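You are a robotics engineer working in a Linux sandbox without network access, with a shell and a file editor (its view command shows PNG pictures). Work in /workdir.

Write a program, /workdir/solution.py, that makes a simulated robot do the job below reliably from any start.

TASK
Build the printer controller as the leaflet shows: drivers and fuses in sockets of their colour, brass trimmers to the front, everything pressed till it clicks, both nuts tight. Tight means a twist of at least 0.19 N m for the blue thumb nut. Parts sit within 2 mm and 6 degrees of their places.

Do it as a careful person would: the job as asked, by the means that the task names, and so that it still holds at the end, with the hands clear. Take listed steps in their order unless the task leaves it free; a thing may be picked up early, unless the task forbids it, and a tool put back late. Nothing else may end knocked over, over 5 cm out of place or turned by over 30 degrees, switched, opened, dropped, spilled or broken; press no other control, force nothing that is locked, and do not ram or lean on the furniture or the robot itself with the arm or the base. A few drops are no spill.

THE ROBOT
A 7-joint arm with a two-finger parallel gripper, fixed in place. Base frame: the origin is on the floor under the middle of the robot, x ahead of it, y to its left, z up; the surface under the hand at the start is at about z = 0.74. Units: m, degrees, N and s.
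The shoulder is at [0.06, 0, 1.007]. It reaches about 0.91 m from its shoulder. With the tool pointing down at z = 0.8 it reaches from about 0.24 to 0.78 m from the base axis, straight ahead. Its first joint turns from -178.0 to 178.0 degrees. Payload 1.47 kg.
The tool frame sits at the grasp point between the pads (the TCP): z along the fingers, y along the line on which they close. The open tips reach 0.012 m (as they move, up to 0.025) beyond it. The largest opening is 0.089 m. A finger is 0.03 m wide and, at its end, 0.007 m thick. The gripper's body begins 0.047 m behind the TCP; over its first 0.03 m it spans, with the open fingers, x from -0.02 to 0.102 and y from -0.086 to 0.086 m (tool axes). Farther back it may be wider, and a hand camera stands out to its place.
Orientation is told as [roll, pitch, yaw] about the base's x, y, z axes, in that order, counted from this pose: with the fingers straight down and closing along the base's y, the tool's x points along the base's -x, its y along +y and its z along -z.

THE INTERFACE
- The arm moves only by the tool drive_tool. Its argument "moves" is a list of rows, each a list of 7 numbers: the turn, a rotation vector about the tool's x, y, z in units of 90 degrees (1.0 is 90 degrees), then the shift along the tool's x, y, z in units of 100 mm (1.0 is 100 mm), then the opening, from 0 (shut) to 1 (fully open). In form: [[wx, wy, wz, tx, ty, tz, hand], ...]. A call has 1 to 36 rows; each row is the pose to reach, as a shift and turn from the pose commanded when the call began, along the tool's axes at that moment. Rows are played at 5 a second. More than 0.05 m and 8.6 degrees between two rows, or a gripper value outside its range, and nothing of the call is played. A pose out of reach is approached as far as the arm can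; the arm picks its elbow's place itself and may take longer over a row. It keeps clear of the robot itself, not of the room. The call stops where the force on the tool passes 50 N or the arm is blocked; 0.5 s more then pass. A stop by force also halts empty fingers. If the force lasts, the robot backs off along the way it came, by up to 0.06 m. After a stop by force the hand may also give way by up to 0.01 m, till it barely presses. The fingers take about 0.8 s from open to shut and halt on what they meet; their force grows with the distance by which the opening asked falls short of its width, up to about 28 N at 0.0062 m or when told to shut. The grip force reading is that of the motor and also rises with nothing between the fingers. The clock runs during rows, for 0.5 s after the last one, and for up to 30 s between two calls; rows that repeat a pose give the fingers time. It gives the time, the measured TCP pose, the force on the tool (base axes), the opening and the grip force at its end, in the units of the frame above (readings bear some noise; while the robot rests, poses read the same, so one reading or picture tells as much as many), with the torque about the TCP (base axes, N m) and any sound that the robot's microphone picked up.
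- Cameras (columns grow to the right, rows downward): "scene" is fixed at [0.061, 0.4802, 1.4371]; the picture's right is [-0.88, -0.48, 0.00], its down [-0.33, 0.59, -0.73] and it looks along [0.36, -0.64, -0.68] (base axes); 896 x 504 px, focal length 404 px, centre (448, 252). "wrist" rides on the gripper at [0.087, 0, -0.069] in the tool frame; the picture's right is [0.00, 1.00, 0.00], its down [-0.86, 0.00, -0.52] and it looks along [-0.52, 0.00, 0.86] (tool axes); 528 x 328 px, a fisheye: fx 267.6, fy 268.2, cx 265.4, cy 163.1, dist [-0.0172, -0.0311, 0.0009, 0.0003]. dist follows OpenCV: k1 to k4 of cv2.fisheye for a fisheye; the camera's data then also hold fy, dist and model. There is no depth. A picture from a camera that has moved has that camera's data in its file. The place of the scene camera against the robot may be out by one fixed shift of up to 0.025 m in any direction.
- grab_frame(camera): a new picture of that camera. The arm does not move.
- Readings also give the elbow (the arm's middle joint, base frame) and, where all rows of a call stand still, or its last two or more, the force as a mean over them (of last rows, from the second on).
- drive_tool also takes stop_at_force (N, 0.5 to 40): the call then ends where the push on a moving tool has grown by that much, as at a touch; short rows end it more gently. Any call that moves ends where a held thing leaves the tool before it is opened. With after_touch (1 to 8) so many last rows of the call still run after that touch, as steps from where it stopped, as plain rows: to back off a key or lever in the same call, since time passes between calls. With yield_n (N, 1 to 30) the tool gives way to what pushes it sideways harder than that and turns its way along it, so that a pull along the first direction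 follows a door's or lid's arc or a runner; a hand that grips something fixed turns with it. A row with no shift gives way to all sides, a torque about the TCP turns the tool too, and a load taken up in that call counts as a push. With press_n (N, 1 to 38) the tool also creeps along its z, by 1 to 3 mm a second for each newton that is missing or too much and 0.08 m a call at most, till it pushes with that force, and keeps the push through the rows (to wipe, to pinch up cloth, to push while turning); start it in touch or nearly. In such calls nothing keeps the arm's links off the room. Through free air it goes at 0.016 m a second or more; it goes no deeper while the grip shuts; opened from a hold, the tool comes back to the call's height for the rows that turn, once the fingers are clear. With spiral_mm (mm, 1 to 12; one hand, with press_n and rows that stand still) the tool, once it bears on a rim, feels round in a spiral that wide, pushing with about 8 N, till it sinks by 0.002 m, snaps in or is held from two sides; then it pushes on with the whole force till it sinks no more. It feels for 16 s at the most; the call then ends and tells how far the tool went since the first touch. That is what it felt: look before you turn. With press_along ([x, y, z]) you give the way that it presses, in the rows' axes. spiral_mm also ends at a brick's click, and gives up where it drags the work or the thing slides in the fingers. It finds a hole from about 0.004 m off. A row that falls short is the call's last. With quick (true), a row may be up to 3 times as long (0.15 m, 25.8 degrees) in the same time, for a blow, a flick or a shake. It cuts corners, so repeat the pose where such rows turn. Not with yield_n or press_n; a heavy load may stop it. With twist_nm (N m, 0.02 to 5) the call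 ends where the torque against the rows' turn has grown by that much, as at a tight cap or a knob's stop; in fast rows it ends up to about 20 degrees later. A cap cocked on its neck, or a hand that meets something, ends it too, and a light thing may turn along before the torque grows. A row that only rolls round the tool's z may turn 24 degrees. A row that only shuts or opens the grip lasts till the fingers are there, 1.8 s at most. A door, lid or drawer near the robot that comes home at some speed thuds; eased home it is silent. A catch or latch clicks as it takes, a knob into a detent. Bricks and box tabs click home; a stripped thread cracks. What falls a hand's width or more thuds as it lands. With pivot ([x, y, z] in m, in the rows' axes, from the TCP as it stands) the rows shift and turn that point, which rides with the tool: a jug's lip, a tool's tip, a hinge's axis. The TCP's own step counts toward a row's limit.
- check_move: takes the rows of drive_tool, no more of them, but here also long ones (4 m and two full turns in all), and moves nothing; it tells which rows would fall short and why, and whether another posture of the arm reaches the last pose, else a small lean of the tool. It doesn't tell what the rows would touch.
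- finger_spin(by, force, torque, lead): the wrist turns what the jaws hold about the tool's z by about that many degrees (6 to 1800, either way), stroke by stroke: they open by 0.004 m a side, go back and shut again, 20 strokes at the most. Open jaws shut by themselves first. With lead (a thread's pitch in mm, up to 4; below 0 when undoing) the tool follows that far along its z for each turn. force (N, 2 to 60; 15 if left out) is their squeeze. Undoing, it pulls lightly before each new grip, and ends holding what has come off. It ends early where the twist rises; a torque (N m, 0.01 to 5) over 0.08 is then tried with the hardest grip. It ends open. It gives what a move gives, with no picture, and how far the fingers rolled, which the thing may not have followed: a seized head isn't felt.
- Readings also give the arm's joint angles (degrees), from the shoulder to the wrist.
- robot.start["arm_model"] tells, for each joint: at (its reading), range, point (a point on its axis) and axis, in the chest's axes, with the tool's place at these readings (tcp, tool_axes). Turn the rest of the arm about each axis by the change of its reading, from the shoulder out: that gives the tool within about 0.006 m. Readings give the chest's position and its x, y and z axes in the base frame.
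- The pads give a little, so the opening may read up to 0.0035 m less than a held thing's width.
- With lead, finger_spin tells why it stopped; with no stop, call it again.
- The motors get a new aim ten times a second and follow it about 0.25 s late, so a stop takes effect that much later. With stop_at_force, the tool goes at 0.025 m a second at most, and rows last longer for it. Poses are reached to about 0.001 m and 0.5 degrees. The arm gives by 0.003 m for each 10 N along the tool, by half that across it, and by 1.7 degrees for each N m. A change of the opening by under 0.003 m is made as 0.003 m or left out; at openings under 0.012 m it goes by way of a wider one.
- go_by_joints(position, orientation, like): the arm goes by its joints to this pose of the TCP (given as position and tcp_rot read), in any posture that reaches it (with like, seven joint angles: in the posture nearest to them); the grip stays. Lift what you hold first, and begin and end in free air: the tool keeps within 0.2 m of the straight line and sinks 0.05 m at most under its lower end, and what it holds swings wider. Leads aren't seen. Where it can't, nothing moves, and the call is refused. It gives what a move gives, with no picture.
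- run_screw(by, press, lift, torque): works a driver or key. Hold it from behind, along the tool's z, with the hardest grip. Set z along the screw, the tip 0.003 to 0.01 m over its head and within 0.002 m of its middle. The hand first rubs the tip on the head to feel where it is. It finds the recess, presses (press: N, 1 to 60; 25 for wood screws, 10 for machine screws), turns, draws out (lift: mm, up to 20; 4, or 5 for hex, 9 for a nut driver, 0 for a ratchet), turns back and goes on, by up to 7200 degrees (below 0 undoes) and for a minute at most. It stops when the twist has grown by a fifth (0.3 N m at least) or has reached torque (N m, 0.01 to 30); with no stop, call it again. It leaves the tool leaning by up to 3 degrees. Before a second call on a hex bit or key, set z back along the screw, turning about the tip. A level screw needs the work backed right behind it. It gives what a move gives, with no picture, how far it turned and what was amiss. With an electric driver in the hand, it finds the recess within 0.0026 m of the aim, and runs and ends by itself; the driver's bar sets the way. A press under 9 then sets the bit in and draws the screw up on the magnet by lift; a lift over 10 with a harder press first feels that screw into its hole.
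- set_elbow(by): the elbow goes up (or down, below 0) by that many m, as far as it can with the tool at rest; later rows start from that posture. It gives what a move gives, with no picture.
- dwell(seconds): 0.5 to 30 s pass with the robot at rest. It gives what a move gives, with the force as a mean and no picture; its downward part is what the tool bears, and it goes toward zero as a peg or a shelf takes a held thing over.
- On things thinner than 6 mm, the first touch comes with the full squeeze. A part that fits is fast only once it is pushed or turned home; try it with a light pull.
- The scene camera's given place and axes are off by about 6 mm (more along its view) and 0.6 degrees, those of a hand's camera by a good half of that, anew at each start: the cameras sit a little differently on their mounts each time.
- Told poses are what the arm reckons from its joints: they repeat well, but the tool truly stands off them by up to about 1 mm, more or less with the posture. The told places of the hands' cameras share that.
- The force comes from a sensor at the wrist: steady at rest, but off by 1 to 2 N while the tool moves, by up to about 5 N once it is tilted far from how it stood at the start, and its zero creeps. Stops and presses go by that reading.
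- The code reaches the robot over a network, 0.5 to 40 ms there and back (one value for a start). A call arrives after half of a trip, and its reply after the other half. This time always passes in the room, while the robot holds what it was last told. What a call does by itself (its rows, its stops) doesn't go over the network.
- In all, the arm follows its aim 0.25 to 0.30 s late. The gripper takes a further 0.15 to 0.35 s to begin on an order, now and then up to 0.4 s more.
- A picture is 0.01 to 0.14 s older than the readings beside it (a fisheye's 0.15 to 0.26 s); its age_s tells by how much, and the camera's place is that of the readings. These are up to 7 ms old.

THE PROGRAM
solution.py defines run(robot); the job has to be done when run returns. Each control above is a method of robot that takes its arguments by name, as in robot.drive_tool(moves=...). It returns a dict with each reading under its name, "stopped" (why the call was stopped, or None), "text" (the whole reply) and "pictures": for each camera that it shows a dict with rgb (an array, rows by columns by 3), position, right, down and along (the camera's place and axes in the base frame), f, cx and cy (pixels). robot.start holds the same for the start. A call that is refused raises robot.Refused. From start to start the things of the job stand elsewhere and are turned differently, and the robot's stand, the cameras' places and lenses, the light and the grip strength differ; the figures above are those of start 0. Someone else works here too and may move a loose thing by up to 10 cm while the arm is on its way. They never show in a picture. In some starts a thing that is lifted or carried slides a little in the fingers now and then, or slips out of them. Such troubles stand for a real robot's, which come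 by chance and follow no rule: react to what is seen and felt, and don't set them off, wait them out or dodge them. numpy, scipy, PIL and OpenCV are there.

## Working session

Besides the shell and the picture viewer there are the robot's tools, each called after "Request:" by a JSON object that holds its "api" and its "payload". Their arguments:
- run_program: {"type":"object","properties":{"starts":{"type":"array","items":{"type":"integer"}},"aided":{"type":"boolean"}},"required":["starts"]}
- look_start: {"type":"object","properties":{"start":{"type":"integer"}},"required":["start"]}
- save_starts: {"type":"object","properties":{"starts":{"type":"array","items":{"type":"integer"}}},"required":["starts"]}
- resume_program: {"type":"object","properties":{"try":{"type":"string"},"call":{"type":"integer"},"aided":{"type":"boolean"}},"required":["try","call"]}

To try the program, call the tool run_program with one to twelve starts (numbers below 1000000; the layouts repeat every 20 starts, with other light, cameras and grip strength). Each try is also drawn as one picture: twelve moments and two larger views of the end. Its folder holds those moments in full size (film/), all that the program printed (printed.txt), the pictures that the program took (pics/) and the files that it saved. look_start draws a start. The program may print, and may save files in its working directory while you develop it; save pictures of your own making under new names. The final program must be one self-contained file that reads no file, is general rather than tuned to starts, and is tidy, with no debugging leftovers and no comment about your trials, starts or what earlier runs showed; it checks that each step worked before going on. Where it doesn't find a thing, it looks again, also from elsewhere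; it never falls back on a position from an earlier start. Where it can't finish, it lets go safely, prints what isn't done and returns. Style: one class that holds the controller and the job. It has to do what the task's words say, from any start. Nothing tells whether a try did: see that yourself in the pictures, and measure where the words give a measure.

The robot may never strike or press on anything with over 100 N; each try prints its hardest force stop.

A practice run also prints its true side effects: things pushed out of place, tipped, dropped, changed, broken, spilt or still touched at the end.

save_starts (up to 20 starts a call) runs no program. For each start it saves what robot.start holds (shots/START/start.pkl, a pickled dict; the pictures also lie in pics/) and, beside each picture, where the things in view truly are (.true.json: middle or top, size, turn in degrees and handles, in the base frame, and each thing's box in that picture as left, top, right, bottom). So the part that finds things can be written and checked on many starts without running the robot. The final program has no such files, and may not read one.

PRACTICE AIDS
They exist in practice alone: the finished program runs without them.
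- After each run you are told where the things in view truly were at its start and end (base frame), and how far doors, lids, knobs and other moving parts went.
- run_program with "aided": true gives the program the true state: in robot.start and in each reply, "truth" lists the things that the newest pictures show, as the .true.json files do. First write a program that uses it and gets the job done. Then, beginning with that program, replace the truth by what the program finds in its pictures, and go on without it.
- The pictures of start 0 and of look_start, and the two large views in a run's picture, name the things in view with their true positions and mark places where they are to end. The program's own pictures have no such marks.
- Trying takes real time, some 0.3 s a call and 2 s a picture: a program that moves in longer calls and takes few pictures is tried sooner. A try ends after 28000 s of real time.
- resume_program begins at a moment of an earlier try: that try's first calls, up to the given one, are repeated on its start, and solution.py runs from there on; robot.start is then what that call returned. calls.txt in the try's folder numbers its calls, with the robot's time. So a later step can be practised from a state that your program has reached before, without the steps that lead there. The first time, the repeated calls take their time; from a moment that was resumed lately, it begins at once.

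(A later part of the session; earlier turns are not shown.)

```bash
cd /workdir && cat src/e_find.py; cat src/z_dev.py; cat x1.py; cat src/run.txt
```

```text
# ---------------------------------------------------------------- finding things by their looks

PAINTS = dict(red=(1.35, 0.35, 0.3), green=(0.45, 1.15, 0.62), purple=(0.78, 0.45, 1.05), white=(2, 1.95, 1.85),
              blue=(0.42, 0.66, 1.35), yellow=(1.6, 1.35, 0.3), black=(0.33, 0.33, 0.34), brass=(1.5, 1.25, 0.75),
              metal=(1.7, 1.7, 1.7), steel=(1.3, 1.3, 1.3), slate=(0.62, 0.62, 0.65), navy=(0.28, 0.42, 0.72),
              pine=(0.4, 1, 0.6), teal=(0.4, 0.8, 0.75), ivory=(1.6, 1.55, 1.42))
HUES = dict(red=-8, yellow=-80, green=-132, blue=120, purple=55)
TABLE_GREY = 0.45


def face_colours(model, T):
    """The colours to be expected of the table and of each face."""
    colours = np.full((len(model.shade), 3), TABLE_GREY, np.float32)
    upward = np.r_[1, np.maximum(model.normal @ T[2, :3], 0)]
    for (paint, _), shade in model.shades.items():
        here, dim = model.shade == shade, 0.3 if paint.endswith("metal") else 0.55
        light = (dim + (1 - dim) * upward[here, None]) * (0.4 if paint.startswith("dark") else 1)
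        colours[here] *= light * PAINTS[paint.split()[-1]]
    return colours


def tones(rgb):
    """Logarithmic colours, with hue counting for more than brightness."""
    logs = np.log(rgb + 0.05)
    return 1.7 * logs - 0.7 * logs.mean(-1, keepdims=True)


def likeness(plan, model, T, margin=4):
    """How like the model (1 is exactly) the plan looks, for each shift of T; and the shift of the first entry."""
    window = left, top, right, bottom = window_round(plan, apply(T, model.points), margin + 1)
    faces = draw(plan, model, T, window, 4)
    drawn, solid = (cv2.resize(image, (right - left, bottom - top), interpolation=cv2.INTER_AREA)
                    for image in (face_colours(model, T)[faces], np.float32(faces > 0)))
    shadow = 0.5 * blur(solid, 5 * MM / plan.step) * (1 - solid)
    mask = grow(solid > 0.5, margin).astype(np.float32)
    wanted = tones(blur(drawn * (1 - shadow[..., None]), plan.softness))
    wanted = (wanted - wanted[mask > 0].mean(0)) * mask[..., None]
    seen = tones(plan.rgb)
    seen[plan.hidden] = np.median(seen, axis=(0, 1))

    def slide(image, kernel):
        return cv2.matchTemplate(np.ascontiguousarray(image), kernel, cv2.TM_CCORR)

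    spread = slide((seen ** 2).sum(2), mask) - sum(slide(seen[..., c], mask) ** 2 for c in range(3)) / mask.sum()
    return 2 * slide(seen, wanted) / (spread + (wanted ** 2).sum()), np.array([-left, -top])


def best_matches(plan, model, poses):
    """Each of the poses, shifted to where it suits the plan best, as (likeness, pose), the best first."""
    found = []
    for T in poses:
        scores, first = likeness(plan, model, T)
        _, score, _, at = cv2.minMaxLoc(scores)
        found.append((score, shift(*(first + at) * (plan.step, -plan.step), 0) @ T))
    return sorted(found, key=lambda match: -match[0])


def find_large(view, model, T, half, turns):
    """The likeness and pose of a large flat thing in a square round T, turned from it by up to so many degrees."""
    for half, yaws in ((half, range(-turns, turns, 5)), (0.19, range(-3, 4))):
        plan = plan_view(view, T[:3, 3], half, half / 110)
        score, T = best_matches(plan, model, [T @ turn(Z, yaw) for yaw in yaws])[0]
    return score, T


def recognise_large(views, part, T):
    """The fit of the board or cover as it lies level near T."""
    return fit(views, part.model, find_large(views[0], part.model, T, 0.2, 10)[1], (5, 5, 2, 1, 1, 3), (3, 2, 1, 1))


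def recognise_fallen(views, part, T):
    """The fit of the board or cover as it lies near T at any height and slope."""
    starts = []
    for height in (-12, 0, 12, 24, 36, 48):
        _, S = find_large(views[0], part.model, shift(0, 0, height * MM) @ T, 0.2, 15)
        for pitch, roll in itertools.product((0, -10, 10), (0, -18, 18)):
            tilted = S @ turn(Y, pitch) @ turn(X, roll)
            gain = sum(result.gain for view in views if (result := compare(view, part.model, tilted, 4)))
            starts.append((gain, tilted))
    results = [fit(views, part.model, S, (10, 10, 10, 15, 15, 5), (5, 4, 3, 2, 1, 1))
               for _, S in sorted(starts, key=lambda start: -start[0])[:5]]
    return max(filter(None, results), key=lambda result: result.score, default=None)


# ---------------------------------------------------------------- a height map of the bench

CELL = 2 * MM
BENCH_CORNER, BENCH_CELLS = np.array([-0.38, -0.32]), (440, 340)
KIT_CORNER = (-0.24, -0.2)
LEAFLET_WIDTH, LEAFLET_SLOPE = 0.42, 65
LEVELS = np.array([2, 6, 10, 14, 19, 25, 33, 43, 55, 70, 88, 108, 130]) * MM


def table_tone(views, base):
    """The colour that prevails round the base."""
    points = bench_points(base, 0)[60:260:4, 80:330:4]
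    seen = [sample(view, tones(view.rgb), points)[sample(view, np.float32(~view.hidden), points) > 0.9]
            for view in views]
    return np.median(np.concatenate(seen), axis=0)


def bare_table(view, usual):
    """The pixels that show the table: large smooth patches of its colour, at least in part as bright as usual."""
    tone = blur(tones(view.rgb), 0.9)
    slope = np.sqrt(sum((np.gradient(tone, axis=axis) ** 2).mean(2) for axis in (0, 1)))
    grey = (tone - usual).mean(2)
    alike = (np.abs(tone - usual - grey[..., None]).max(2) < 0.13) & (np.abs(grey) < 0.7) & ~view.hidden
    if not alike.any():
        return alike
    smooth = alike & ~grow(slope > 0.012 + 1.5 * np.percentile(slope[alike], 35), 1)
    _, patch, stats, _ = cv2.connectedComponentsWithStats(np.uint8(smooth), connectivity=4)
    area, plain = stats[:, cv2.CC_STAT_AREA], np.bincount(patch.ravel(), ((grey < 0.3) & (grey > -0.5)).ravel())
    return grow(smooth & ((area > 1200) & (plain > 0.1 * area))[patch], 2) & ~view.hidden


def colourless(view, usual):
    """The view with everything of a strong colour left out."""
    coloured = np.ptp(blur(tones(view.rgb), 0.9) - usual, axis=2) > 0.5
    return Record(**{**vars(view), "hidden": view.hidden | coloured})


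def bench_points(base, z):
    cells = BENCH_CORNER + pixel_grid(BENCH_CELLS) * CELL
    return apply(base, np.dstack([cells, np.full(cells.shape[:2], z)]))


def height_map(views, base):
    """How high things may stand on each cell, and the cells of the bench. Space is empty where a fifth of
    the views see the table through it."""
    masks = [np.dstack([view.bare, ~view.hidden]).astype(np.float32) for view in views]
    heights = np.zeros(BENCH_CELLS[::-1], np.float32)
    for z, above in zip(LEVELS, np.r_[LEVELS[1:], 0.2]):
        points = bench_points(base, z)
        bare, seen = sum((sample(view, mask, points) > 0.5) * 1 for view, mask in zip(views, masks)).transpose(2, 0, 1)
        if z == LEVELS[0]:
            stats = cv2.connectedComponentsWithStats(np.uint8(~grow(bare <= 0.7 * seen, 3)))[2][1:]
            left, top, width, depth, _ = stats[stats[:, cv2.CC_STAT_AREA].argmax()]
            bench = np.zeros(bare.shape, bool)
            bench[max(top - 2, 0):top + depth + 2, max(left - 2, 0):left + width + 2] = True
        heights[(bare < np.maximum(seen / 5, 1)) & (seen > 0) & bench & (heights > z - 20 * MM)] = (z + above) / 2
    return heights, bench


def leaflet_heights(views, base):
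    """The height map of the leaflet that leans at the back, found by its outline: its paper passes for table."""
    def outline(inset):
        foot = [(x, inset, 0) for x in np.linspace(-0.2, 0.2, 24)]
        sides = [(s * (LEAFLET_WIDTH / 2 - inset), up, 0) for s in SIDES for up in np.linspace(0.01, 0.06, 6)]
        return apply(turn(X, LEAFLET_SLOPE), foot + sides)

    grid = itertools.product(np.arange(-0.1, 0.15, 0.01), np.arange(0.15, 0.29, 0.005), range(-18, 19, 2))
    poses = [base @ shift(x, y, 0) @ turn(Z, yaw) for x, y, yaw in grid]
    edges = [np.array([apply(T, points) for T in poses]) for points in (outline(5 * MM), outline(-5 * MM))]
    contrast = 0
    for view in views:
        light = np.where(view.hidden, np.float32(np.nan), blur(tones(view.rgb)[..., 0], 1))
        inside, outside = (sample(view, light, points, np.nan) for points in edges)
        contrast += np.nansum(np.clip(inside - outside, -0.3, 0.3), axis=1)
    x, y, _ = np.float32(apply(inv(poses[contrast.argmax()]), bench_points(base, 0))).transpose(2, 0, 1)
    rise = np.clip((y + 5 * MM) * np.tan(np.radians(LEAFLET_SLOPE)), 0, 0.28)
    return np.float32(rise * (np.abs(x) < LEAFLET_WIDTH / 2 + 8 * MM))


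def cells_of(points, base):
    """Row and column of the cells under points."""
    cells = np.round((apply(inv(base), points)[..., :2] - BENCH_CORNER) / CELL).astype(int)
    return tuple(np.clip(cells[..., i], 0, BENCH_CELLS[i] - 1) for i in (1, 0))


def solid_heights(model, T, base):
    """The height map of a model."""
    heights = np.zeros(BENCH_CELLS[::-1], np.float32)
    solids = [apply(T, corners_of(*box)) for box in zip(model.low, model.high)]
    for corners in sorted(solids, key=lambda corners: corners[:, 2].max()):
        outline = cv2.convexHull(np.int32(np.c_[cells_of(corners, base)[::-1]]))
        cv2.fillConvexPoly(heights, outline, corners[:, 2].max() - base[2, 3])
    return heights


def widened(heights, by):
    return cv2.dilate(heights, cv2.getStructuringElement(cv2.MORPH_ELLIPSE, (2 * round(by / CELL) + 1,) * 2))


def spot_at(point, area=1.0, search=8 * MM):
    """A place where a small part may be: area is that of the patch round it, matches how like each part it looks."""
    return Record(at=point, area=area, search=search, matches={})


def spots_on(taken, base):
    """Points that cover the small things in a map of taken cells, each with the area of its patch."""
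    taken = np.uint8(grow(~grow(~taken, 2), 2))
    _, patch, stats, _ = cv2.connectedComponentsWithStats(taken, connectivity=4)
    inside = cv2.distanceTransform(taken, cv2.DIST_L2, 5) * CELL
    inside = blur(inside * ~grow(inside > 34 * MM, 20), 1)
    points, spots = bench_points(base, 0), []
    while inside.max() > 4 * MM:
        cell = np.unravel_index(inside.argmax(), inside.shape)
        spots.append(spot_at(points[cell], stats[patch[cell], cv2.CC_STAT_AREA] * CELL ** 2))
        inside[np.linalg.norm(points - points[cell], axis=2) < max(15 * MM, 1.3 * inside.max())] = 0
    return spots


def plan_of(view, part, middle, search):
    step = max(np.linalg.norm(view.camera[:3, 3] - middle) / view.focal[0], part.radius / 26)
    return plan_view(view, middle, search + part.radius + 16 * step, step)


def find_small(view, part, rests, spot, search, turn_step=15):
    """How like a part the view looks within some distance of a spot: (likeness, pose), the best first."""
    plan = plan_of(view, part, spot + 6 * MM * Z, search)
    return best_matches(plan, part.model, [shift(spot) @ turn(Z, yaw) @ rest for rest, period in rests
                                           for yaw in range(0, period, turn_step)])


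def views_of(views, spot):
    """The views that show a spot, those from straight above first."""
    def clear(view):
        ring = spot + 15 * MM * np.array([[X, Y, -X, -Y, 0 * Z]])
        return sample(view, np.float32(view.hidden), ring, outside=1).max() == 0

    return sorted(filter(clear, views), key=lambda view: np.linalg.norm(view.camera[:3, 3] - spot))


def likeness_at(views, part, T):
    """How like the part at this very pose the views look."""
    scores = []
    for view in views:
        field, (x, y) = likeness(plan_of(view, part, apply(T, part.middle), 0), part.model, T)
        scores.append(field[max(-y - 1, 0):2 - y, max(-x - 1, 0):2 - x].max())
    return float(np.mean(scores))


def has_its_colour(views, part, T, usual, paint=None):
    """Whether a paint of the part, else its main one, shows where it should, judged against the table's usual tone."""
    paint = paint or part.paint
    own = [shade for (name, _), shade in part.model.shades.items() if name == paint]
    pixels = np.concatenate([view.rgb[np.isin(part.model.shade, own)[draw(view, part.model, T)] & ~view.hidden]
                             for view in views])
    if not len(pixels):
        return False
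    red, green, blue = np.median(tones(pixels), axis=0) - usual
    strength, hue = np.hypot(red - green, blue - green), heading((red - green, blue - green))
    return strength > 0.3 and abs(wrap(hue - HUES[paint])) < 24 if paint in HUES else strength < 0.55


def right_way_up(views, part, T, usual):
    """T, or T turned over if that is where the blue hub shows, by which alone the fan's faces differ."""
    poses = [T, T @ shift(part.middle) @ DOWN @ shift(-part.middle)] if part is FAN else [T]
    toward = np.mean([view.camera[:3, 3] for view in views], axis=0) - T[:3, 3]
    return max(poses, key=lambda S: (has_its_colour(views, part, S, usual, "blue"), -S[:3, 2] @ toward))


def find_holder(views, spots):
    """The pose of the fuse holder at one of these spots, or None."""
    matches = [find_small(view.pale, HOLDER, HOLDER.rests, spot.at, 16 * MM)[0]
               for spot in spots if spot.area > 0.002 for view in views_of(views, spot.at)[:1]]
    results = [fit([view.pale for view in views_of(views, T[:3, 3])[:3]], HOLDER.model, T, (3, 3, 0.05, 0.05, 0.05, 8))
               for _, T in sorted(matches, key=lambda match: -match[0])[:8]]
    best = max(filter(None, results), key=lambda result: result.score, default=None)
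    return best.pose if best and best.score > 0.5 else None


def recognise(views, part, rests, spot, search):
    """The pose of a part near a spot that suits close views best, with its fit and likeness; or None."""
    guesses = [sorted((match for view in views for match in find_small(view, part, [rest], spot, search, 10)),
                      key=lambda match: -match[0]) for rest in rests]
    best, found = max(matches[0][0] for matches in guesses), []
    for matches in guesses:
        tried = []
        for score, T in matches:
            if score > 0.65 * best and all(apart(T, S)[1] > 40 for S in tried) and len(tried) < 4:
                tried.append(T)
                loose = (2, 2, 3, 2, 2, 6) if T[2, 2] > 0.9 else (2, 2, 3, 10, 10, 6)
                if result := fit(views, part.model, T, loose):
                    result.likeness = likeness_at(views, part, result.pose)
                    found.append(result)
    if not found:
        return None
    first = max(found, key=lambda result: result.score + result.likeness)
    rivals = [result for result in found if result.score + result.likeness > first.score + first.likeness - 0.25]
    return max(rivals, key=lambda result: result.gain / abs(first.gain) + result.likeness)


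# ---------------------------------------------------------------- finding a part that has fallen on the assembly

def changed(view, earlier, z):
    """The pixels that differ from an earlier view from the same stance, other than by light or a slight shift."""
    points = on_level(view, pixel_grid(view.size), z)
    now, then = blur(tones(view.rgb), 0.6), sample(earlier, blur(tones(earlier.rgb), 0.6), points)
    light = cv2.medianBlur(np.uint8(np.clip((now - then)[::4, ::4] * 100 + 128, 0, 255)), 21)
    then += cv2.resize(light, view.size) / np.float32(100) - 1.28
    differs = np.maximum(now - cv2.dilate(then, None), cv2.erode(then, None) - now).max(2) > 0.28
    differs &= ~view.hidden & (sample(earlier, np.float32(earlier.hidden), points, outside=1) == 0)
    solid = ~grow(~grow(differs, 2), 4)
    return ~grow(~grow(solid, 7), 5)


def stray_point(views, base, radius):
    """The middle of the lump of this radius that best fills the views' changed pixels, and how well it does."""
    steps = np.arange(-0.17, 0.17, CELL), np.arange(-0.08, 0.08, CELL), np.arange(0.003, 0.07, CELL)
    points = apply(base, np.stack(np.meshgrid(*steps, indexing="ij"), -1))
    flat = points.reshape(len(points), -1, 3)
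    votes = sum(sample(view, np.float32(view.changed), flat) for view in views)
    voters = sum(sample(view, np.float32(~view.hidden), flat) for view in views)
    share = gaussian_filter((votes / np.maximum(voters, 3)).reshape(points.shape[:3]) ** 2, 0.3 * radius / CELL)
    return points.reshape(-1, 3)[share.argmax()], share.max()


def cut_out(view, usual):
    """The view with all that has not changed painted over as bare table."""
    keep = blur(np.float32(view.changed), 0.8)[..., None]
    table = np.exp((usual + 0.7 * usual.mean()) / 1.7) - 0.05
    return Record(**{**vars(view), "rgb": np.float32(view.rgb * keep + table * (1 - keep))})


def tumbled_pose(views, cut, part, middle):
    """The pose of a part that lies anyhow round a point. cut are the views with their background painted over."""
    ups = [up for up in itertools.product((-1, 0, 1), repeat=3) if any(up) and (part.period == 360 or up[:2] >= (0, 0))]
    tilts = [pose(rot=resting(part.model, unit(np.array(up)))[:3, :3]) for up in ups]
    poses = [shift(middle) @ turn(Z, yaw) @ tilt @ shift(-part.middle)
             for up, tilt in zip(ups, tilts) for yaw in range(0, 360 if any(up[:2]) else part.period, 20)]
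    plans = [plan_of(view, part, middle, 0) for view in cut]
    scores = [np.mean([likeness(plan, part.model, T)[0].max() for plan in plans]) for T in poses]
    tried, found = [], []
    for T in (poses[i] for i in np.argsort(scores)[::-1]):
        if len(tried) < 12 and all(apart(T, S)[1] > 35 for S in tried):
            tried.append(T)
            if result := fit(views, part.model, T, (3, 3, 4, 15, 15, 15), (3, 2, 1, 1)):
                result.likeness = likeness_at(cut, part, result.pose)
                found.append(result)
    return max(found, key=lambda result: result.score + result.likeness, default=None)


import pickle, time, sys, traceback
np.set_printoptions(precision=1, suppress=True, linewidth=200)
SHOTS = []
_look = ControllerBuilder.look
def _logged_look(self):
    v = _look(self)
    v.joints = self.joints
    f = sys._getframe(1); names = []
    while f and len(names) < 5:
        if f.f_code.co_name[0] != '<': names.append(f.f_code.co_name)
        f = f.f_back
    v.name = '<'.join(names); v.number = len(SHOTS); v.step = len(self.fitted)
    v.truth = getattr(self.robot, 'truth', None)
    if self.held:
        v.hold, v.part = self.held.pose, self.held.part.name
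        c = apply(self.tool @ self.held.pose, self.held.part.middle)
        near = [t for t in v.truth or [] if isinstance(t, dict) and 'centre' in t and v.part.split()[0] in t['name'] and v.part.split()[-1] in t['name']]
        if near:
            t = min(near, key=lambda t: np.linalg.norm(c - t['centre'])); ax = turn(Z, heading(self.tool[:3, 1]) - 90)[:3, :3]
            log('truth in hand', ax.T @ (t['centre'] - c) / MM, 'tilt', t.get('tilt'), 'yaw', round(wrap(t['yaw'] - heading((self.tool @ self.held.pose)[:3, 0]))))
    SHOTS.append(packed(v))
    return v
ControllerBuilder.look = _logged_look
def packed(v):
    d = dict(vars(v)); d['rgb'] = np.uint8(np.round(v.rgb * 255)); d.pop('hidden'); d.pop('bare', 0); d.pop('pale', 0); return d
def unpacked(d):
    v = Record(**d); v.rgb = v.rgb.astype(np.float32) / 255; v.hidden = hidden_by_hand(v, 2); return v
_stray = ControllerBuilder.find_stray
def _logged_stray(self, part):
    r = _stray(self, part)
    near = sorted(truly(self, part), key=lambda t: np.linalg.norm(t[0] - self.base[:3, 3] / MM))
    log('  truth stray', [(apply(inv(self.base), np.array(t[0]) * MM) / MM, round(wrap(t[1] - heading(self.base[:3, 0]))), t[2]) for t in near if abs(apply(inv(self.base), np.array(t[0]) * MM)[1]) < 0.08], 'found', r is not None and apply(inv(self.base) @ r, part.middle) / MM)
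    return r
ControllerBuilder.find_stray = _logged_stray
def truly(b, part):
    return [(np.round(np.array(t['centre']) * 1000).tolist(), t['yaw'], t['tilt']) for t in getattr(b.robot, 'truth', None) or [] if part.name.split()[0] in t['name'] and part.name.split()[-1] in t['name']]
_inspect = ControllerBuilder.inspect
def _logged_inspect(self, part, T):
    r = _inspect(self, part, T)
    c = apply(T if r is None else r, part.middle) / MM; near = sorted(truly(self, part), key=lambda t: np.linalg.norm(t[0] - c))[:1]
    if near and (r is None or not upright(r) or np.linalg.norm(near[0][0] - c) > 2.5): log('  truth', 'NOT FOUND' * (r is None), near[0][0] - c, *near[0][1:])
    return r
ControllerBuilder.inspect = _logged_inspect
def show(T):
    return np.round(np.r_[T[:3, 3] * 1000, Rotation.from_matrix(T[:3, :3]).as_euler('xyz', degrees=True)], 1).tolist()

LOG = open('log.txt', 'w')
_KEEP = ('stops so far', 'mean force','clock','position','tcp_rot','ft_force','torque','finger_gap','grasp_force','joint angles','elbow','chest position','chest axes',"joints allow a turn about the tool's z of")
def log(*a):
    print('#', *[str(x).replace('np.float64', '').replace('array', '') for x in a], file=LOG, flush=True)
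LIMIT = [3500]
class Spy:
    def __init__(self, robot, n=0):
        self.r, self.start, self.n, self.Refused, self.spent = robot, robot.start, n, robot.Refused, 0
    def __getattr__(self, name):
        def call(**kw):
            self.n += 1
            if self.n > LIMIT[0]: raise KeyboardInterrupt('call limit')
            f = sys._getframe(1); who = []
            while f and len(who) < 4:
                if f.f_code.co_name not in ('play', 'move', '<genexpr>', '<listcomp>', '<lambda>', 'run', '_logged_look'): who.append(f.f_code.co_name)
                f = f.f_back
            t = time.time(); o = getattr(self.r, name)(**kw); self.spent += time.time() - t
            if 'truth' in o: self.truth = o['truth']
            o['text'] = o['text'].split('truth:')[0]
            extra = [l.replace('the force on the tool changed by as much as was asked; the commanded pose now lies on the', 'TOUCH').split(" row's line")[0][:420] for l in o['text'].split('\n') if l.split(':')[0] not in _KEEP]
            opts = {k: v for k, v in kw.items() if k not in ('moves', 'press_along')}
            def out(*a): print(self.n, *a, file=LOG, flush=True)
            if name == 'check_move':
                if 'every row' not in o['text']: out('check', '<'.join(who[1:3]), o['text'][18:130])
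            elif name == 'grab_frame': out('picture', len(SHOTS), '<'.join(who[1:]))
            elif name != 'dwell' or extra:
                out('<'.join(who[:2]), name if name != 'drive_tool' else len(kw['moves']), *opts.values(), *np.round(np.array(o['position']) * 1000, 1), o['tcp_rot'], 'F', o['ft_force'], 'g', round(o['finger_gap'] * 1000, 1), 'q7', int(o['joint angles'][6]), *extra)
            return o
        return call
ALL = {p.name: p for p in [BOARD, COVER, *SMALL_PARTS]}
def checkpoint(b, tag):
    b.rest()
    d = {k: v for k, v in vars(b).items() if k not in ('robot', 'mishaps', 'views', 'fitted', 'held', 'portraits')}
    if b.portraits is not getattr(checkpoint, 'lastp', None):
        checkpoint.lastp, checkpoint.pfile = b.portraits, f'portraits_{tag}.pkl'
        pickle.dump([packed(v) for v in b.portraits], open(checkpoint.pfile, 'wb'))
    d['portrait_file'], d['masks'] = checkpoint.pfile, [np.packbits(v.hidden) for v in b.portraits]
    d['bad_guesses'] = [(p.name, T) for p, T in b.bad_guesses]
    d['spots'] = [Record(**{**vars(s), 'matches': dict(s.matches)}) for s in b.spots]
    d['fitted'] = [p.name for p in b.fitted]; d['n'] = b.robot.n
    d['held'] = b.held and {**vars(b.held), 'part': b.held.part.name}
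    if b.views is not getattr(checkpoint, 'last', None):
        checkpoint.last, checkpoint.file = b.views, f'survey_{tag}.pkl'
        pickle.dump([packed(v) for v in b.views], open(checkpoint.file, 'wb'))
    d['survey_file'] = checkpoint.file
    for k in ('loose', 'fixed', 'holder'): d[k] = cv2.imencode('.png', np.uint16(d[k] * 1e5))[1]
    pickle.dump(d, open(f'state_{tag}.pkl', 'wb'))
    log(f'==== checkpoint {tag} call {b.robot.n} real {time.time() - T0:.0f} sim {b.robot.spent:.0f}')
def restore(robot, folder, tag):
    d = pickle.load(open(f'{folder}/state_{tag}.pkl', 'rb'))
    b = ControllerBuilder.__new__(ControllerBuilder)
    b.robot = robot and Spy(robot, d['n'])
    b.views = [unpacked(v) for v in pickle.load(open(f'{folder}/{d.pop("survey_file")}', 'rb'))]
    b.portraits = [unpacked(v) for v in pickle.load(open(f'{folder}/{d.pop("portrait_file")}', 'rb'))] if 'masks' in d else []
    for v, m in zip(b.portraits, d.pop('masks', [])): v.hidden = np.unpackbits(m).reshape(v.hidden.shape) > 0
    d.pop('mishaps', 0); b.mishaps = (Trouble, robot.Refused) if robot else (Trouble,); b.bad_grips = []; vars(b).update(d); b.fitted = [ALL[n] for n in b.fitted]
    b.bad_guesses = [(ALL[n], T) for n, T in d.get('bad_guesses', [])]
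    b.usual = table_tone(b.views, b.base)
    for s in b.spots: s.search = getattr(s, 'search', 8 * MM)
    if b.held: b.held = Record(**{**b.held, 'part': ALL[b.held['part']]})
    for k in ('loose', 'fixed', 'holder'): setattr(b, k, cv2.imdecode(d[k], -1).astype(np.float32) / 1e5 if k in d else 0 * b.loose)
    for k, v in dict(last_held={}, lost=False, bumped=False, places=[], doubted=None, untouched=b.loose > 0, bench=b.loose != 0.05).items(): vars(b).setdefault(k, v)
    b.bad_grips = []
    return b
T0 = time.time()
def dev_run(robot, resume=None, until=99, body=None, only=None, limit=3500):
    LIMIT[0] = limit
    import warnings; warnings.simplefilter('ignore')
    try:
        if resume: b = restore(robot, '/workdir/runs/' + resume[0], resume[1])
        else:
            b = ControllerBuilder(Spy(robot)); b.prepare()
            log('base', show(b.base), 'mount', twist_between(b.told_mount, b.mount)[:3] / MM, len(b.spots), 'spots')
        if body: return body(b)
        for i, (part, seat) in list(enumerate(leaflet()))[len(b.fitted):until]:
            if only and i not in only: continue
            checkpoint(b, i)
            if part is COVER and not only: b.firm_up(leaflet())
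            if not b.fit_part(part, b.base @ seat): log('FAILED', part.name); print('FAILED', part.name); return
            b.note_fitted(part, b.base @ seat)
        checkpoint(b, len(b.fitted))
    except BaseException:
        print(traceback.format_exc()[-400:] if not isinstance(sys.exc_info()[1], Trouble) else sys.exc_info()[1]); log('END', traceback.format_exc())
    finally:
        pickle.dump(SHOTS, open('views.pkl', 'wb'))
def run(robot):
    def body(b):
        steps = leaflet()
        for i in (11, 12, 13):
            part, seat = steps[i]
            if not b.fit_part(part, b.base @ seat): print('FAILED'); return
            b.note_fitted(part, b.base @ seat)
        def tell():
            b.go_see(b.base[:3, 3], 0.25, [heading(b.base[:3, 1])], [10, 25])
            print([(t['name'], t['centre'][2], t['tilt'], t['foot_top_z']) for t in b.robot.truth if 'fuse' in t['name'] or 'radio' in t['name']])
        tell(); b.firm_up(steps); tell()
    dev_run(robot, resume=('039_start173', 11), body=body, limit=2000)


def run(robot):
    ControllerBuilder(robot).build()
```

```bash
cd /workdir && ls runs/041*; grep -n "^#\|mend\|short\|blocked\|reach" runs/041_start173/log.txt | cut -c1-260 | head -120
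```

```text
calls.txt
film
film.png
log.txt
pics
printed.txt
solution.py
views.pkl
1:# ranked red fuse 1.02 [526.6, 192.0]
7:# inspect red fuse ([527.8, 191.0, 741.5, 88.6, -1.7, 127.4], (0.79), 0.86, True)
8:#   truth  [-0.4  0.1  0.6] 127.0 90
9:# grip red fuse [0.0, 23.7, 5.5, 90.0, -90.0, 0.0] cost 432 32 w 18.8 gap 28.8  
12:# hover ([527.9, 191.4, 742.4, 90.0, -0.0, 127.2], (0.8), 'off', ([-0. ,  0.4]))
16:# short -0.1
21:# put down [562.9, -144.8, 742.5, 90.0, -0.0, 180.0] cost -906 touch -0.3
29:# inspect red fuse ([563.7, -145.2, 741.0, 86.2, -0.3, 179.9], (0.77), 0.95, True)
30:#   truth  [0.4 0.8 0.6] -180.0 90
31:# grip red fuse [0.0, 23.7, 26.9, 180.0, 30.0, 90.0] cost 0 0 w 18.8 gap 28.8 slanted direct
34:# hover ([563.6, -145.4, 742.4, 90.0, -0.0, 179.6], (0.78), 'off', ([ 0. , -0.1]))
39:# slant touch -0.7534060055550684
42:# short 0.4
45:1436 check offer<insert row 17 (row 17: joint 4 at its end (1 is at the shoulder); short by 0.074 m and 0.0 degrees; another posture of 
46:1437 check offer<insert row 13, 15 (row 13: the arm would meet the robot's body; short by 0.019 m and 5.0 degrees; another posture of th
47:1438 check offer<insert row 15 (row 15: joint 4 at its end (1 is at the shoulder); short by 0.074 m and 0.0 degrees; another posture of 
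48:1439 check offer<insert row 7, 9 (row 7: the arm would meet the robot's body; short by 0.024 m and 12.0 degrees; another posture of the 
51:# TROUBLE red fuse it slipped out of the fingers
59:1457 follow<mend_posture 5 477.6 -39.1 960.2 [-0.1, -5.1, 135.0] F [0.2, -0.1, -0.1] g 88.8 q7 54
60:# mend [ 71. -22. -71. 123. -18.  68.  54.]
61:1458 mend_posture<find_stray go_by_joints [0.47822471215997814, -0.03857577139479377, 0.96] [0, 0, np.float64(134.9955464684105)] [np.float64(-5.269876876555213), -15, 0, 130, 0, 60, np.float64(39.73457665503429)] 478.7 -38.2 960.3 [0.1, 0.1, 134.9] F [0.3,
68:# stray red fuse [ 52. -12.   7.] 0.04
69:#   truth stray [] found False
95:1533 check best_in_reach<go_see row 8, 9, 10 (row 8: joint 2, 4 at its end (1 is at the shoulder); short by 0.016 m and 1.0 degrees; another pos
100:1545 follow<mend_posture 8 333.7 -319.4 959.7 [0.3, 25.3, -180.0] F [0.3, 0.0, -0.4] g 88.8 q7 -6
101:# mend [ 33. -85. -66. 137. -67.  77.  -7.]
102:1546 mend_posture<go_see go_by_joints [0.33307780116174457, -0.3191058045737599, 0.9599999999999999] [0, 0, np.float64(179.93266697539394)] [np.float64(-49.444430303737136), -15, 0, 130, 0, 60, np.float64(-49.37709727913108)] 333.2 -318.9 959.6 [-0.2, -0.2
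105:# ranked red fuse 1.25 [320.9, -330.2]
115:# inspect red fuse ([321.2, -330.4, 742.0, 88.8, 1.2, 94.2], (0.82), 0.93, True)
116:#   truth  [0.3 0.7 0.5] 95.0 90
117:# grip red fuse [-1.8, 27.5, 9.1, 103.2, -27.2, -27.2] cost 14703 13603 w 24.8 gap 34.8  
118:# in the way? red fuse 0.85 [320.7, -89.6, 9.4, 0.2, -90.0, 0.0]
119:1577 follow<mend_posture 4 276.5 -360.2 960.2 [0.0, -14.8, 30.1] F [0.2, -0.1, -0.3] g 88.8 q7 63
120:# mend [-133.  -17.   62.  126.   32.   69.   64.]
121:1578 mend_posture<close_views go_by_joints [0.2760292463889562, -0.3601824047682225, 0.96] [0, 0, np.float64(30.0)] [np.float64(-59.045624684299966), -15, 0, 130, 0, 60, np.float64(90.95437531570003)] 276.4 -360.2 960.1 [0.2, -0.1, 29.8] F [0.0, 0.3, -0.4]
124:1586 follow<mend_posture 8 353.1 -300.4 959.7 [-0.1, 40.3, 90.3] F [0.4, 0.4, -0.6] g 88.8 q7 86
125:# mend [-60. -24.  24. 150. -43.  34.  86.]
126:1587 mend_posture<close_views go_by_joints [0.35327705651879326, -0.30064691603219973, 0.96] [0, 0, np.float64(90.33669379603032)] [np.float64(-45.71093303911883), -15, 0, 130, 0, 60, np.float64(43.952373164850826)] 353.9 -300.7 960.4 [0.0, 0.1, 90.4] F [0
129:# inspect red fuse ([321.2, -330.5, 742.3, 88.2, 0.7, 94.3], (0.86), 0.78, True)
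130:#   truth  [0.3 0.7 0.5] 95.0 90
131:# in the way? red fuse 1.25 [305.4, -100.9, 0.4, 68.2, 0.0, -179.8]
132:# in the way? red fuse 1.25 [305.5, -101.5, 2.5, 90.0, 0.0, -179.8]
133:# in the way? red fuse 0.85 [320.7, -89.6, 9.4, 0.2, -90.0, 0.0]
138:# inspect red fuse ([321.1, -330.3, 741.9, 88.8, 0.6, 94.4], (0.86), 0.9, True)
139:#   truth  [0.4 0.6 0.5] 95.0 90
140:# in the way? red fuse 1.25 [305.4, -100.9, 0.4, 68.2, 0.0, -179.8]
141:# in the way? red fuse 1.25 [305.5, -101.5, 2.5, 90.0, 0.0, -179.8]
142:# grip red fuse [-1.8, 27.5, 9.1, 103.2, -27.2, -27.2] cost 14703 13603 w 24.8 gap 34.8  
145:# hover ([322.0, -330.3, 742.5, 90.0, 0.0, 95.0], (0.17), 'off', ([0.9, 0.1]))
146:# TROUBLE red fuse it is no longer where it was
149:# ranked red fuse 1.25 [320.9, -330.2]
155:# inspect red fuse ([321.2, -321.8, 742.0, 87.7, 1.5, 81.0], (0.88), 0.96, True)
156:#   truth  [0.5 0.2 0.5] 81.0 90
157:# grip red fuse [8.1, 26.3, 2.5, -53.4, -28.2, 122.5] cost 8911 8511 w 25.2 gap 35.2  
158:# in the way? red fuse 0.85 [320.7, -89.6, 9.4, 0.2, -90.0, 0.0]
163:# inspect red fuse ([321.0, -321.9, 741.9, 88.5, 1.9, 81.2], (0.86), 0.95, True)
164:#   truth  [0.6 0.3 0.5] 81.0 90
165:# in the way? red fuse 1.25 [305.4, -100.9, 0.4, 68.2, 0.0, -179.8]
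166:# in the way? red fuse 1.25 [305.5, -101.5, 2.5, 90.0, 0.0, -179.8]
167:# in the way? red fuse 0.85 [320.7, -89.6, 9.4, 0.2, -90.0, 0.0]
172:# inspect red fuse ([320.8, -321.9, 742.3, 89.9, 1.4, 81.2], (0.86), 0.96, True)
173:#   truth  [0.7 0.4 0.5] 81.0 90
174:# in the way? red fuse 1.25 [305.4, -100.9, 0.4, 68.2, 0.0, -179.8]
175:# in the way? red fuse 1.25 [305.5, -101.5, 2.5, 90.0, 0.0, -179.8]
176:# grip red fuse [8.1, 26.3, 2.5, -53.4, -28.2, 122.5] cost 8911 8511 w 25.2 gap 35.2  
179:# hover ([321.2, -321.9, 742.5, 90.0, 0.0, 80.2], (0.68), 'off', ([ 0.1, -0.2]))
182:# short 0.4
184:# TROUBLE red fuse the grip missed it
187:# ranked red fuse 1.25 [320.9, -330.2]
188:1661 follow<mend_posture 9 329.9 -321.5 960.3 [0.1, 48.2, 125.1] F [0.4, 0.4, -0.7] g 88.8 q7 73
189:# mend [-170.   60.  119.  160. -103.   46.   74.]
190:1662 mend_posture<close_views go_by_joints [0.3302915732291998, -0.32146922938484185, 0.9599999999999999] [0, 0, np.float64(125.29999999999995)] [np.float64(-49.94285152254479), -15, 0, 130, 0, 60, np.float64(4.7571484774552175)] 330.8 -321.5 960.4 [0.1, 0
195:# inspect red fuse ([331.5, -340.5, 741.8, 88.3, 1.0, 102.7], (0.83), 0.97, True)
196:#   truth  [0.3 0.3 0.5] 103.0 90
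197:# grip red fuse [-1.8, 27.5, 9.1, 103.2, -27.2, -27.2] cost 17218 16118 w 24.8 gap 29.8  
198:# in the way? red fuse 0.85 [320.7, -89.6, 9.4, 0.2, -90.0, 0.0]
203:# inspect red fuse ([331.5, -340.3, 742.0, 89.7, 1.4, 102.5], (0.83), 0.96, True)
204:#   truth  [0.2 0.2 0.5] 103.0 90
205:# in the way? red fuse 1.25 [305.4, -100.9, 0.4, 68.2, 0.0, -179.8]
210:# inspect red fuse ([331.4, -340.4, 742.5, 90.0, 1.2, 102.2], (0.84), 0.97, True)
211:#   truth  [0.4 0.4 0.5] 103.0 90
212:# in the way? red fuse 1.25 [305.5, -101.5, 2.5, 90.0, 0.0, -179.8]
217:# inspect red fuse ([331.5, -340.6, 742.1, 88.9, 1.6, 102.6], (0.8), 0.97, True)
218:#   truth  [0.3 0.4 0.5] 103.0 90
219:# in the way? heat sink 0.61 [369.6, -72.3, 0.0, 0.0, 0.0, 90.2]
220:# in the way? red fuse 0.85 [320.7, -89.6, 9.4, 0.2, -90.0, 0.0]
225:# inspect red fuse ([331.6, -340.4, 742.1, 89.4, 1.8, 102.5], (0.84), 0.87, True)
226:#   truth  [0.1 0.2 0.5] 103.0 90
227:# in the way? red fuse 1.25 [305.4, -100.9, 0.4, 68.2, 0.0, -179.8]
228:1717 follow<mend_posture 5 338.4 -315.1 959.9 [0.0, -14.8, 150.0] F [-0.3, 0.1, -0.5] g 88.8 q7 -32
229:# mend [-147.  -23.   92.  113.   16.   81.  -33.]
230:1718 mend_posture<close_views go_by_joints [0.33777368644448585, -0.3150266323964379, 0.96] [0, 0, np.float64(149.89999999999998)] [np.float64(-48.595870999105585), -15, 0, 130, 0, 60, np.float64(-18.49587099910559)] 338.3 -315.4 959.5 [0.2, 0.0, 149.9] F 
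235:# inspect red fuse ([331.5, -340.4, 741.8, 88.3, 0.8, 102.8], (0.81), 0.96, True)
236:#   truth  [0.3 0.2 0.5] 103.0 90
237:# in the way? red fuse 1.25 [305.5, -101.5, 2.5, 90.0, 0.0, -179.8]
242:# inspect red fuse ([331.4, -340.4, 741.9, 89.5, 1.9, 102.8], (0.81), 0.96, True)
243:#   truth  [0.2 0.1 0.5] 103.0 90
244:# in the way? heat sink 0.61 [369.6, -72.3, 0.0, 0.0, 0.0, 90.2]
245:# grip red fuse [-1.8, 27.5, 9.1, 103.2, -27.2, -27.2] cost 17218 16118 w 24.8 gap 29.8  
248:# hover ([331.9, -340.3, 742.5, 90.0, 0.0, 102.0], (0.68), 'off', ([0.5, 0.1]))
250:# short -0.4
256:# put down [337.7, -106.4, 742.5, 90.0, 0.0, -30.0] cost -843 touch -0.1
264:# inspect red fuse ([339.0, -105.3, 742.0, 87.7, 0.4, -31.4], (0.87), 0.85, True)
265:#   truth  [-0.2 -0.6  0.5] -31.0 90
266:# grip red fuse [-0.0, 23.7, 26.9, 180.0, 30.0, 90.0] cost 0 0 w 18.8 gap 28.8 slanted direct
269:# hover ([339.1, -105.5, 742.5, 90.0, -0.0, -30.8], (0.86), 'off', ([-0. , -0.3]))
273:# slant touch -0.9116711338869044
276:# short 0.2
279:1787 check offer<insert row 7 (row 7: joint 4 at its end (1 is at the shoulder); short by 0.077 m and 0.0 degrees; another posture of th
280:1788 check offer<insert row 11, 12, 13, 14, 15, 16 (row 11: the arm would meet the robot's body; short by 0.023 m and 12.0 degrees; anot
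281:1789 check offer<insert row 7 (row 7: the arm would meet the robot's body; short by 0.018 m and 0.0 degrees; another posture of the arm 
282:1790 check offer<insert row 16 (row 16: the arm would meet the robot's body; short by 0.104 m and 0.0 degrees; another posture of the ar
284:1794 follow<travel 1 380.4 13.0 802.7 [0.0, -30.5, -0.2] F [-0.4, -0.4, -0.4] g 18.8 q7 -169 out of reach, approached as far as the arm can: row 1 (row 1: the arm would meet the robot's body; short by 0.003 m and 0.0 degrees)
286:# truth in hand [-1.   0.1  0.2] tilt 1 yaw 0
287:# in hand ((0.35), (2.57), ([-0.7,  0. ,  0. ]), ([ 0. , -0.8, -0. ])) ((0.24), (1.77), ([ 0. ,  0.1, -1.4]), ([ 0. , -2.3, -0. ])) gap 0.0
290:1801 creep<feel 23 4 380.8 11.9 791.8 [-0.2, -30.0, -0.2] F [-0.2, -0.3, -0.5] g 18.8 q7 -174 out of reach, approached as far as the arm can: row 12 (row 12: the arm would meet the robot's body; short by 0.004 m and 0.0 degrees)
291:# touched [-0.8  0.1  9.9] seat yaw in tool 90
292:1802 press<insert 6 7 2 381.0 12.1 791.0 [-0.2, -30.0, -0.1] F [-0.3, -0.2, -0.7] g 18.8 q7 -175 out of reach, approached as far as the arm can: row 1 (row 1: the arm would meet the robot's body; short by 0.0 m and 0.0 degrees)
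293:# offered [-0.6 -0.1  9.1]
294:1803 press<peck 6 13 2 381.0 11.8 789.9 [-0.1, -29.9, -0.2] F [-0.1, -0.2, -0.9] g 18.8 q7 -176 out of reach, approached as far as the arm can: row 1 (row 1: the arm would meet the robot's body; short by 0.0 m and 0.0 degrees)
```

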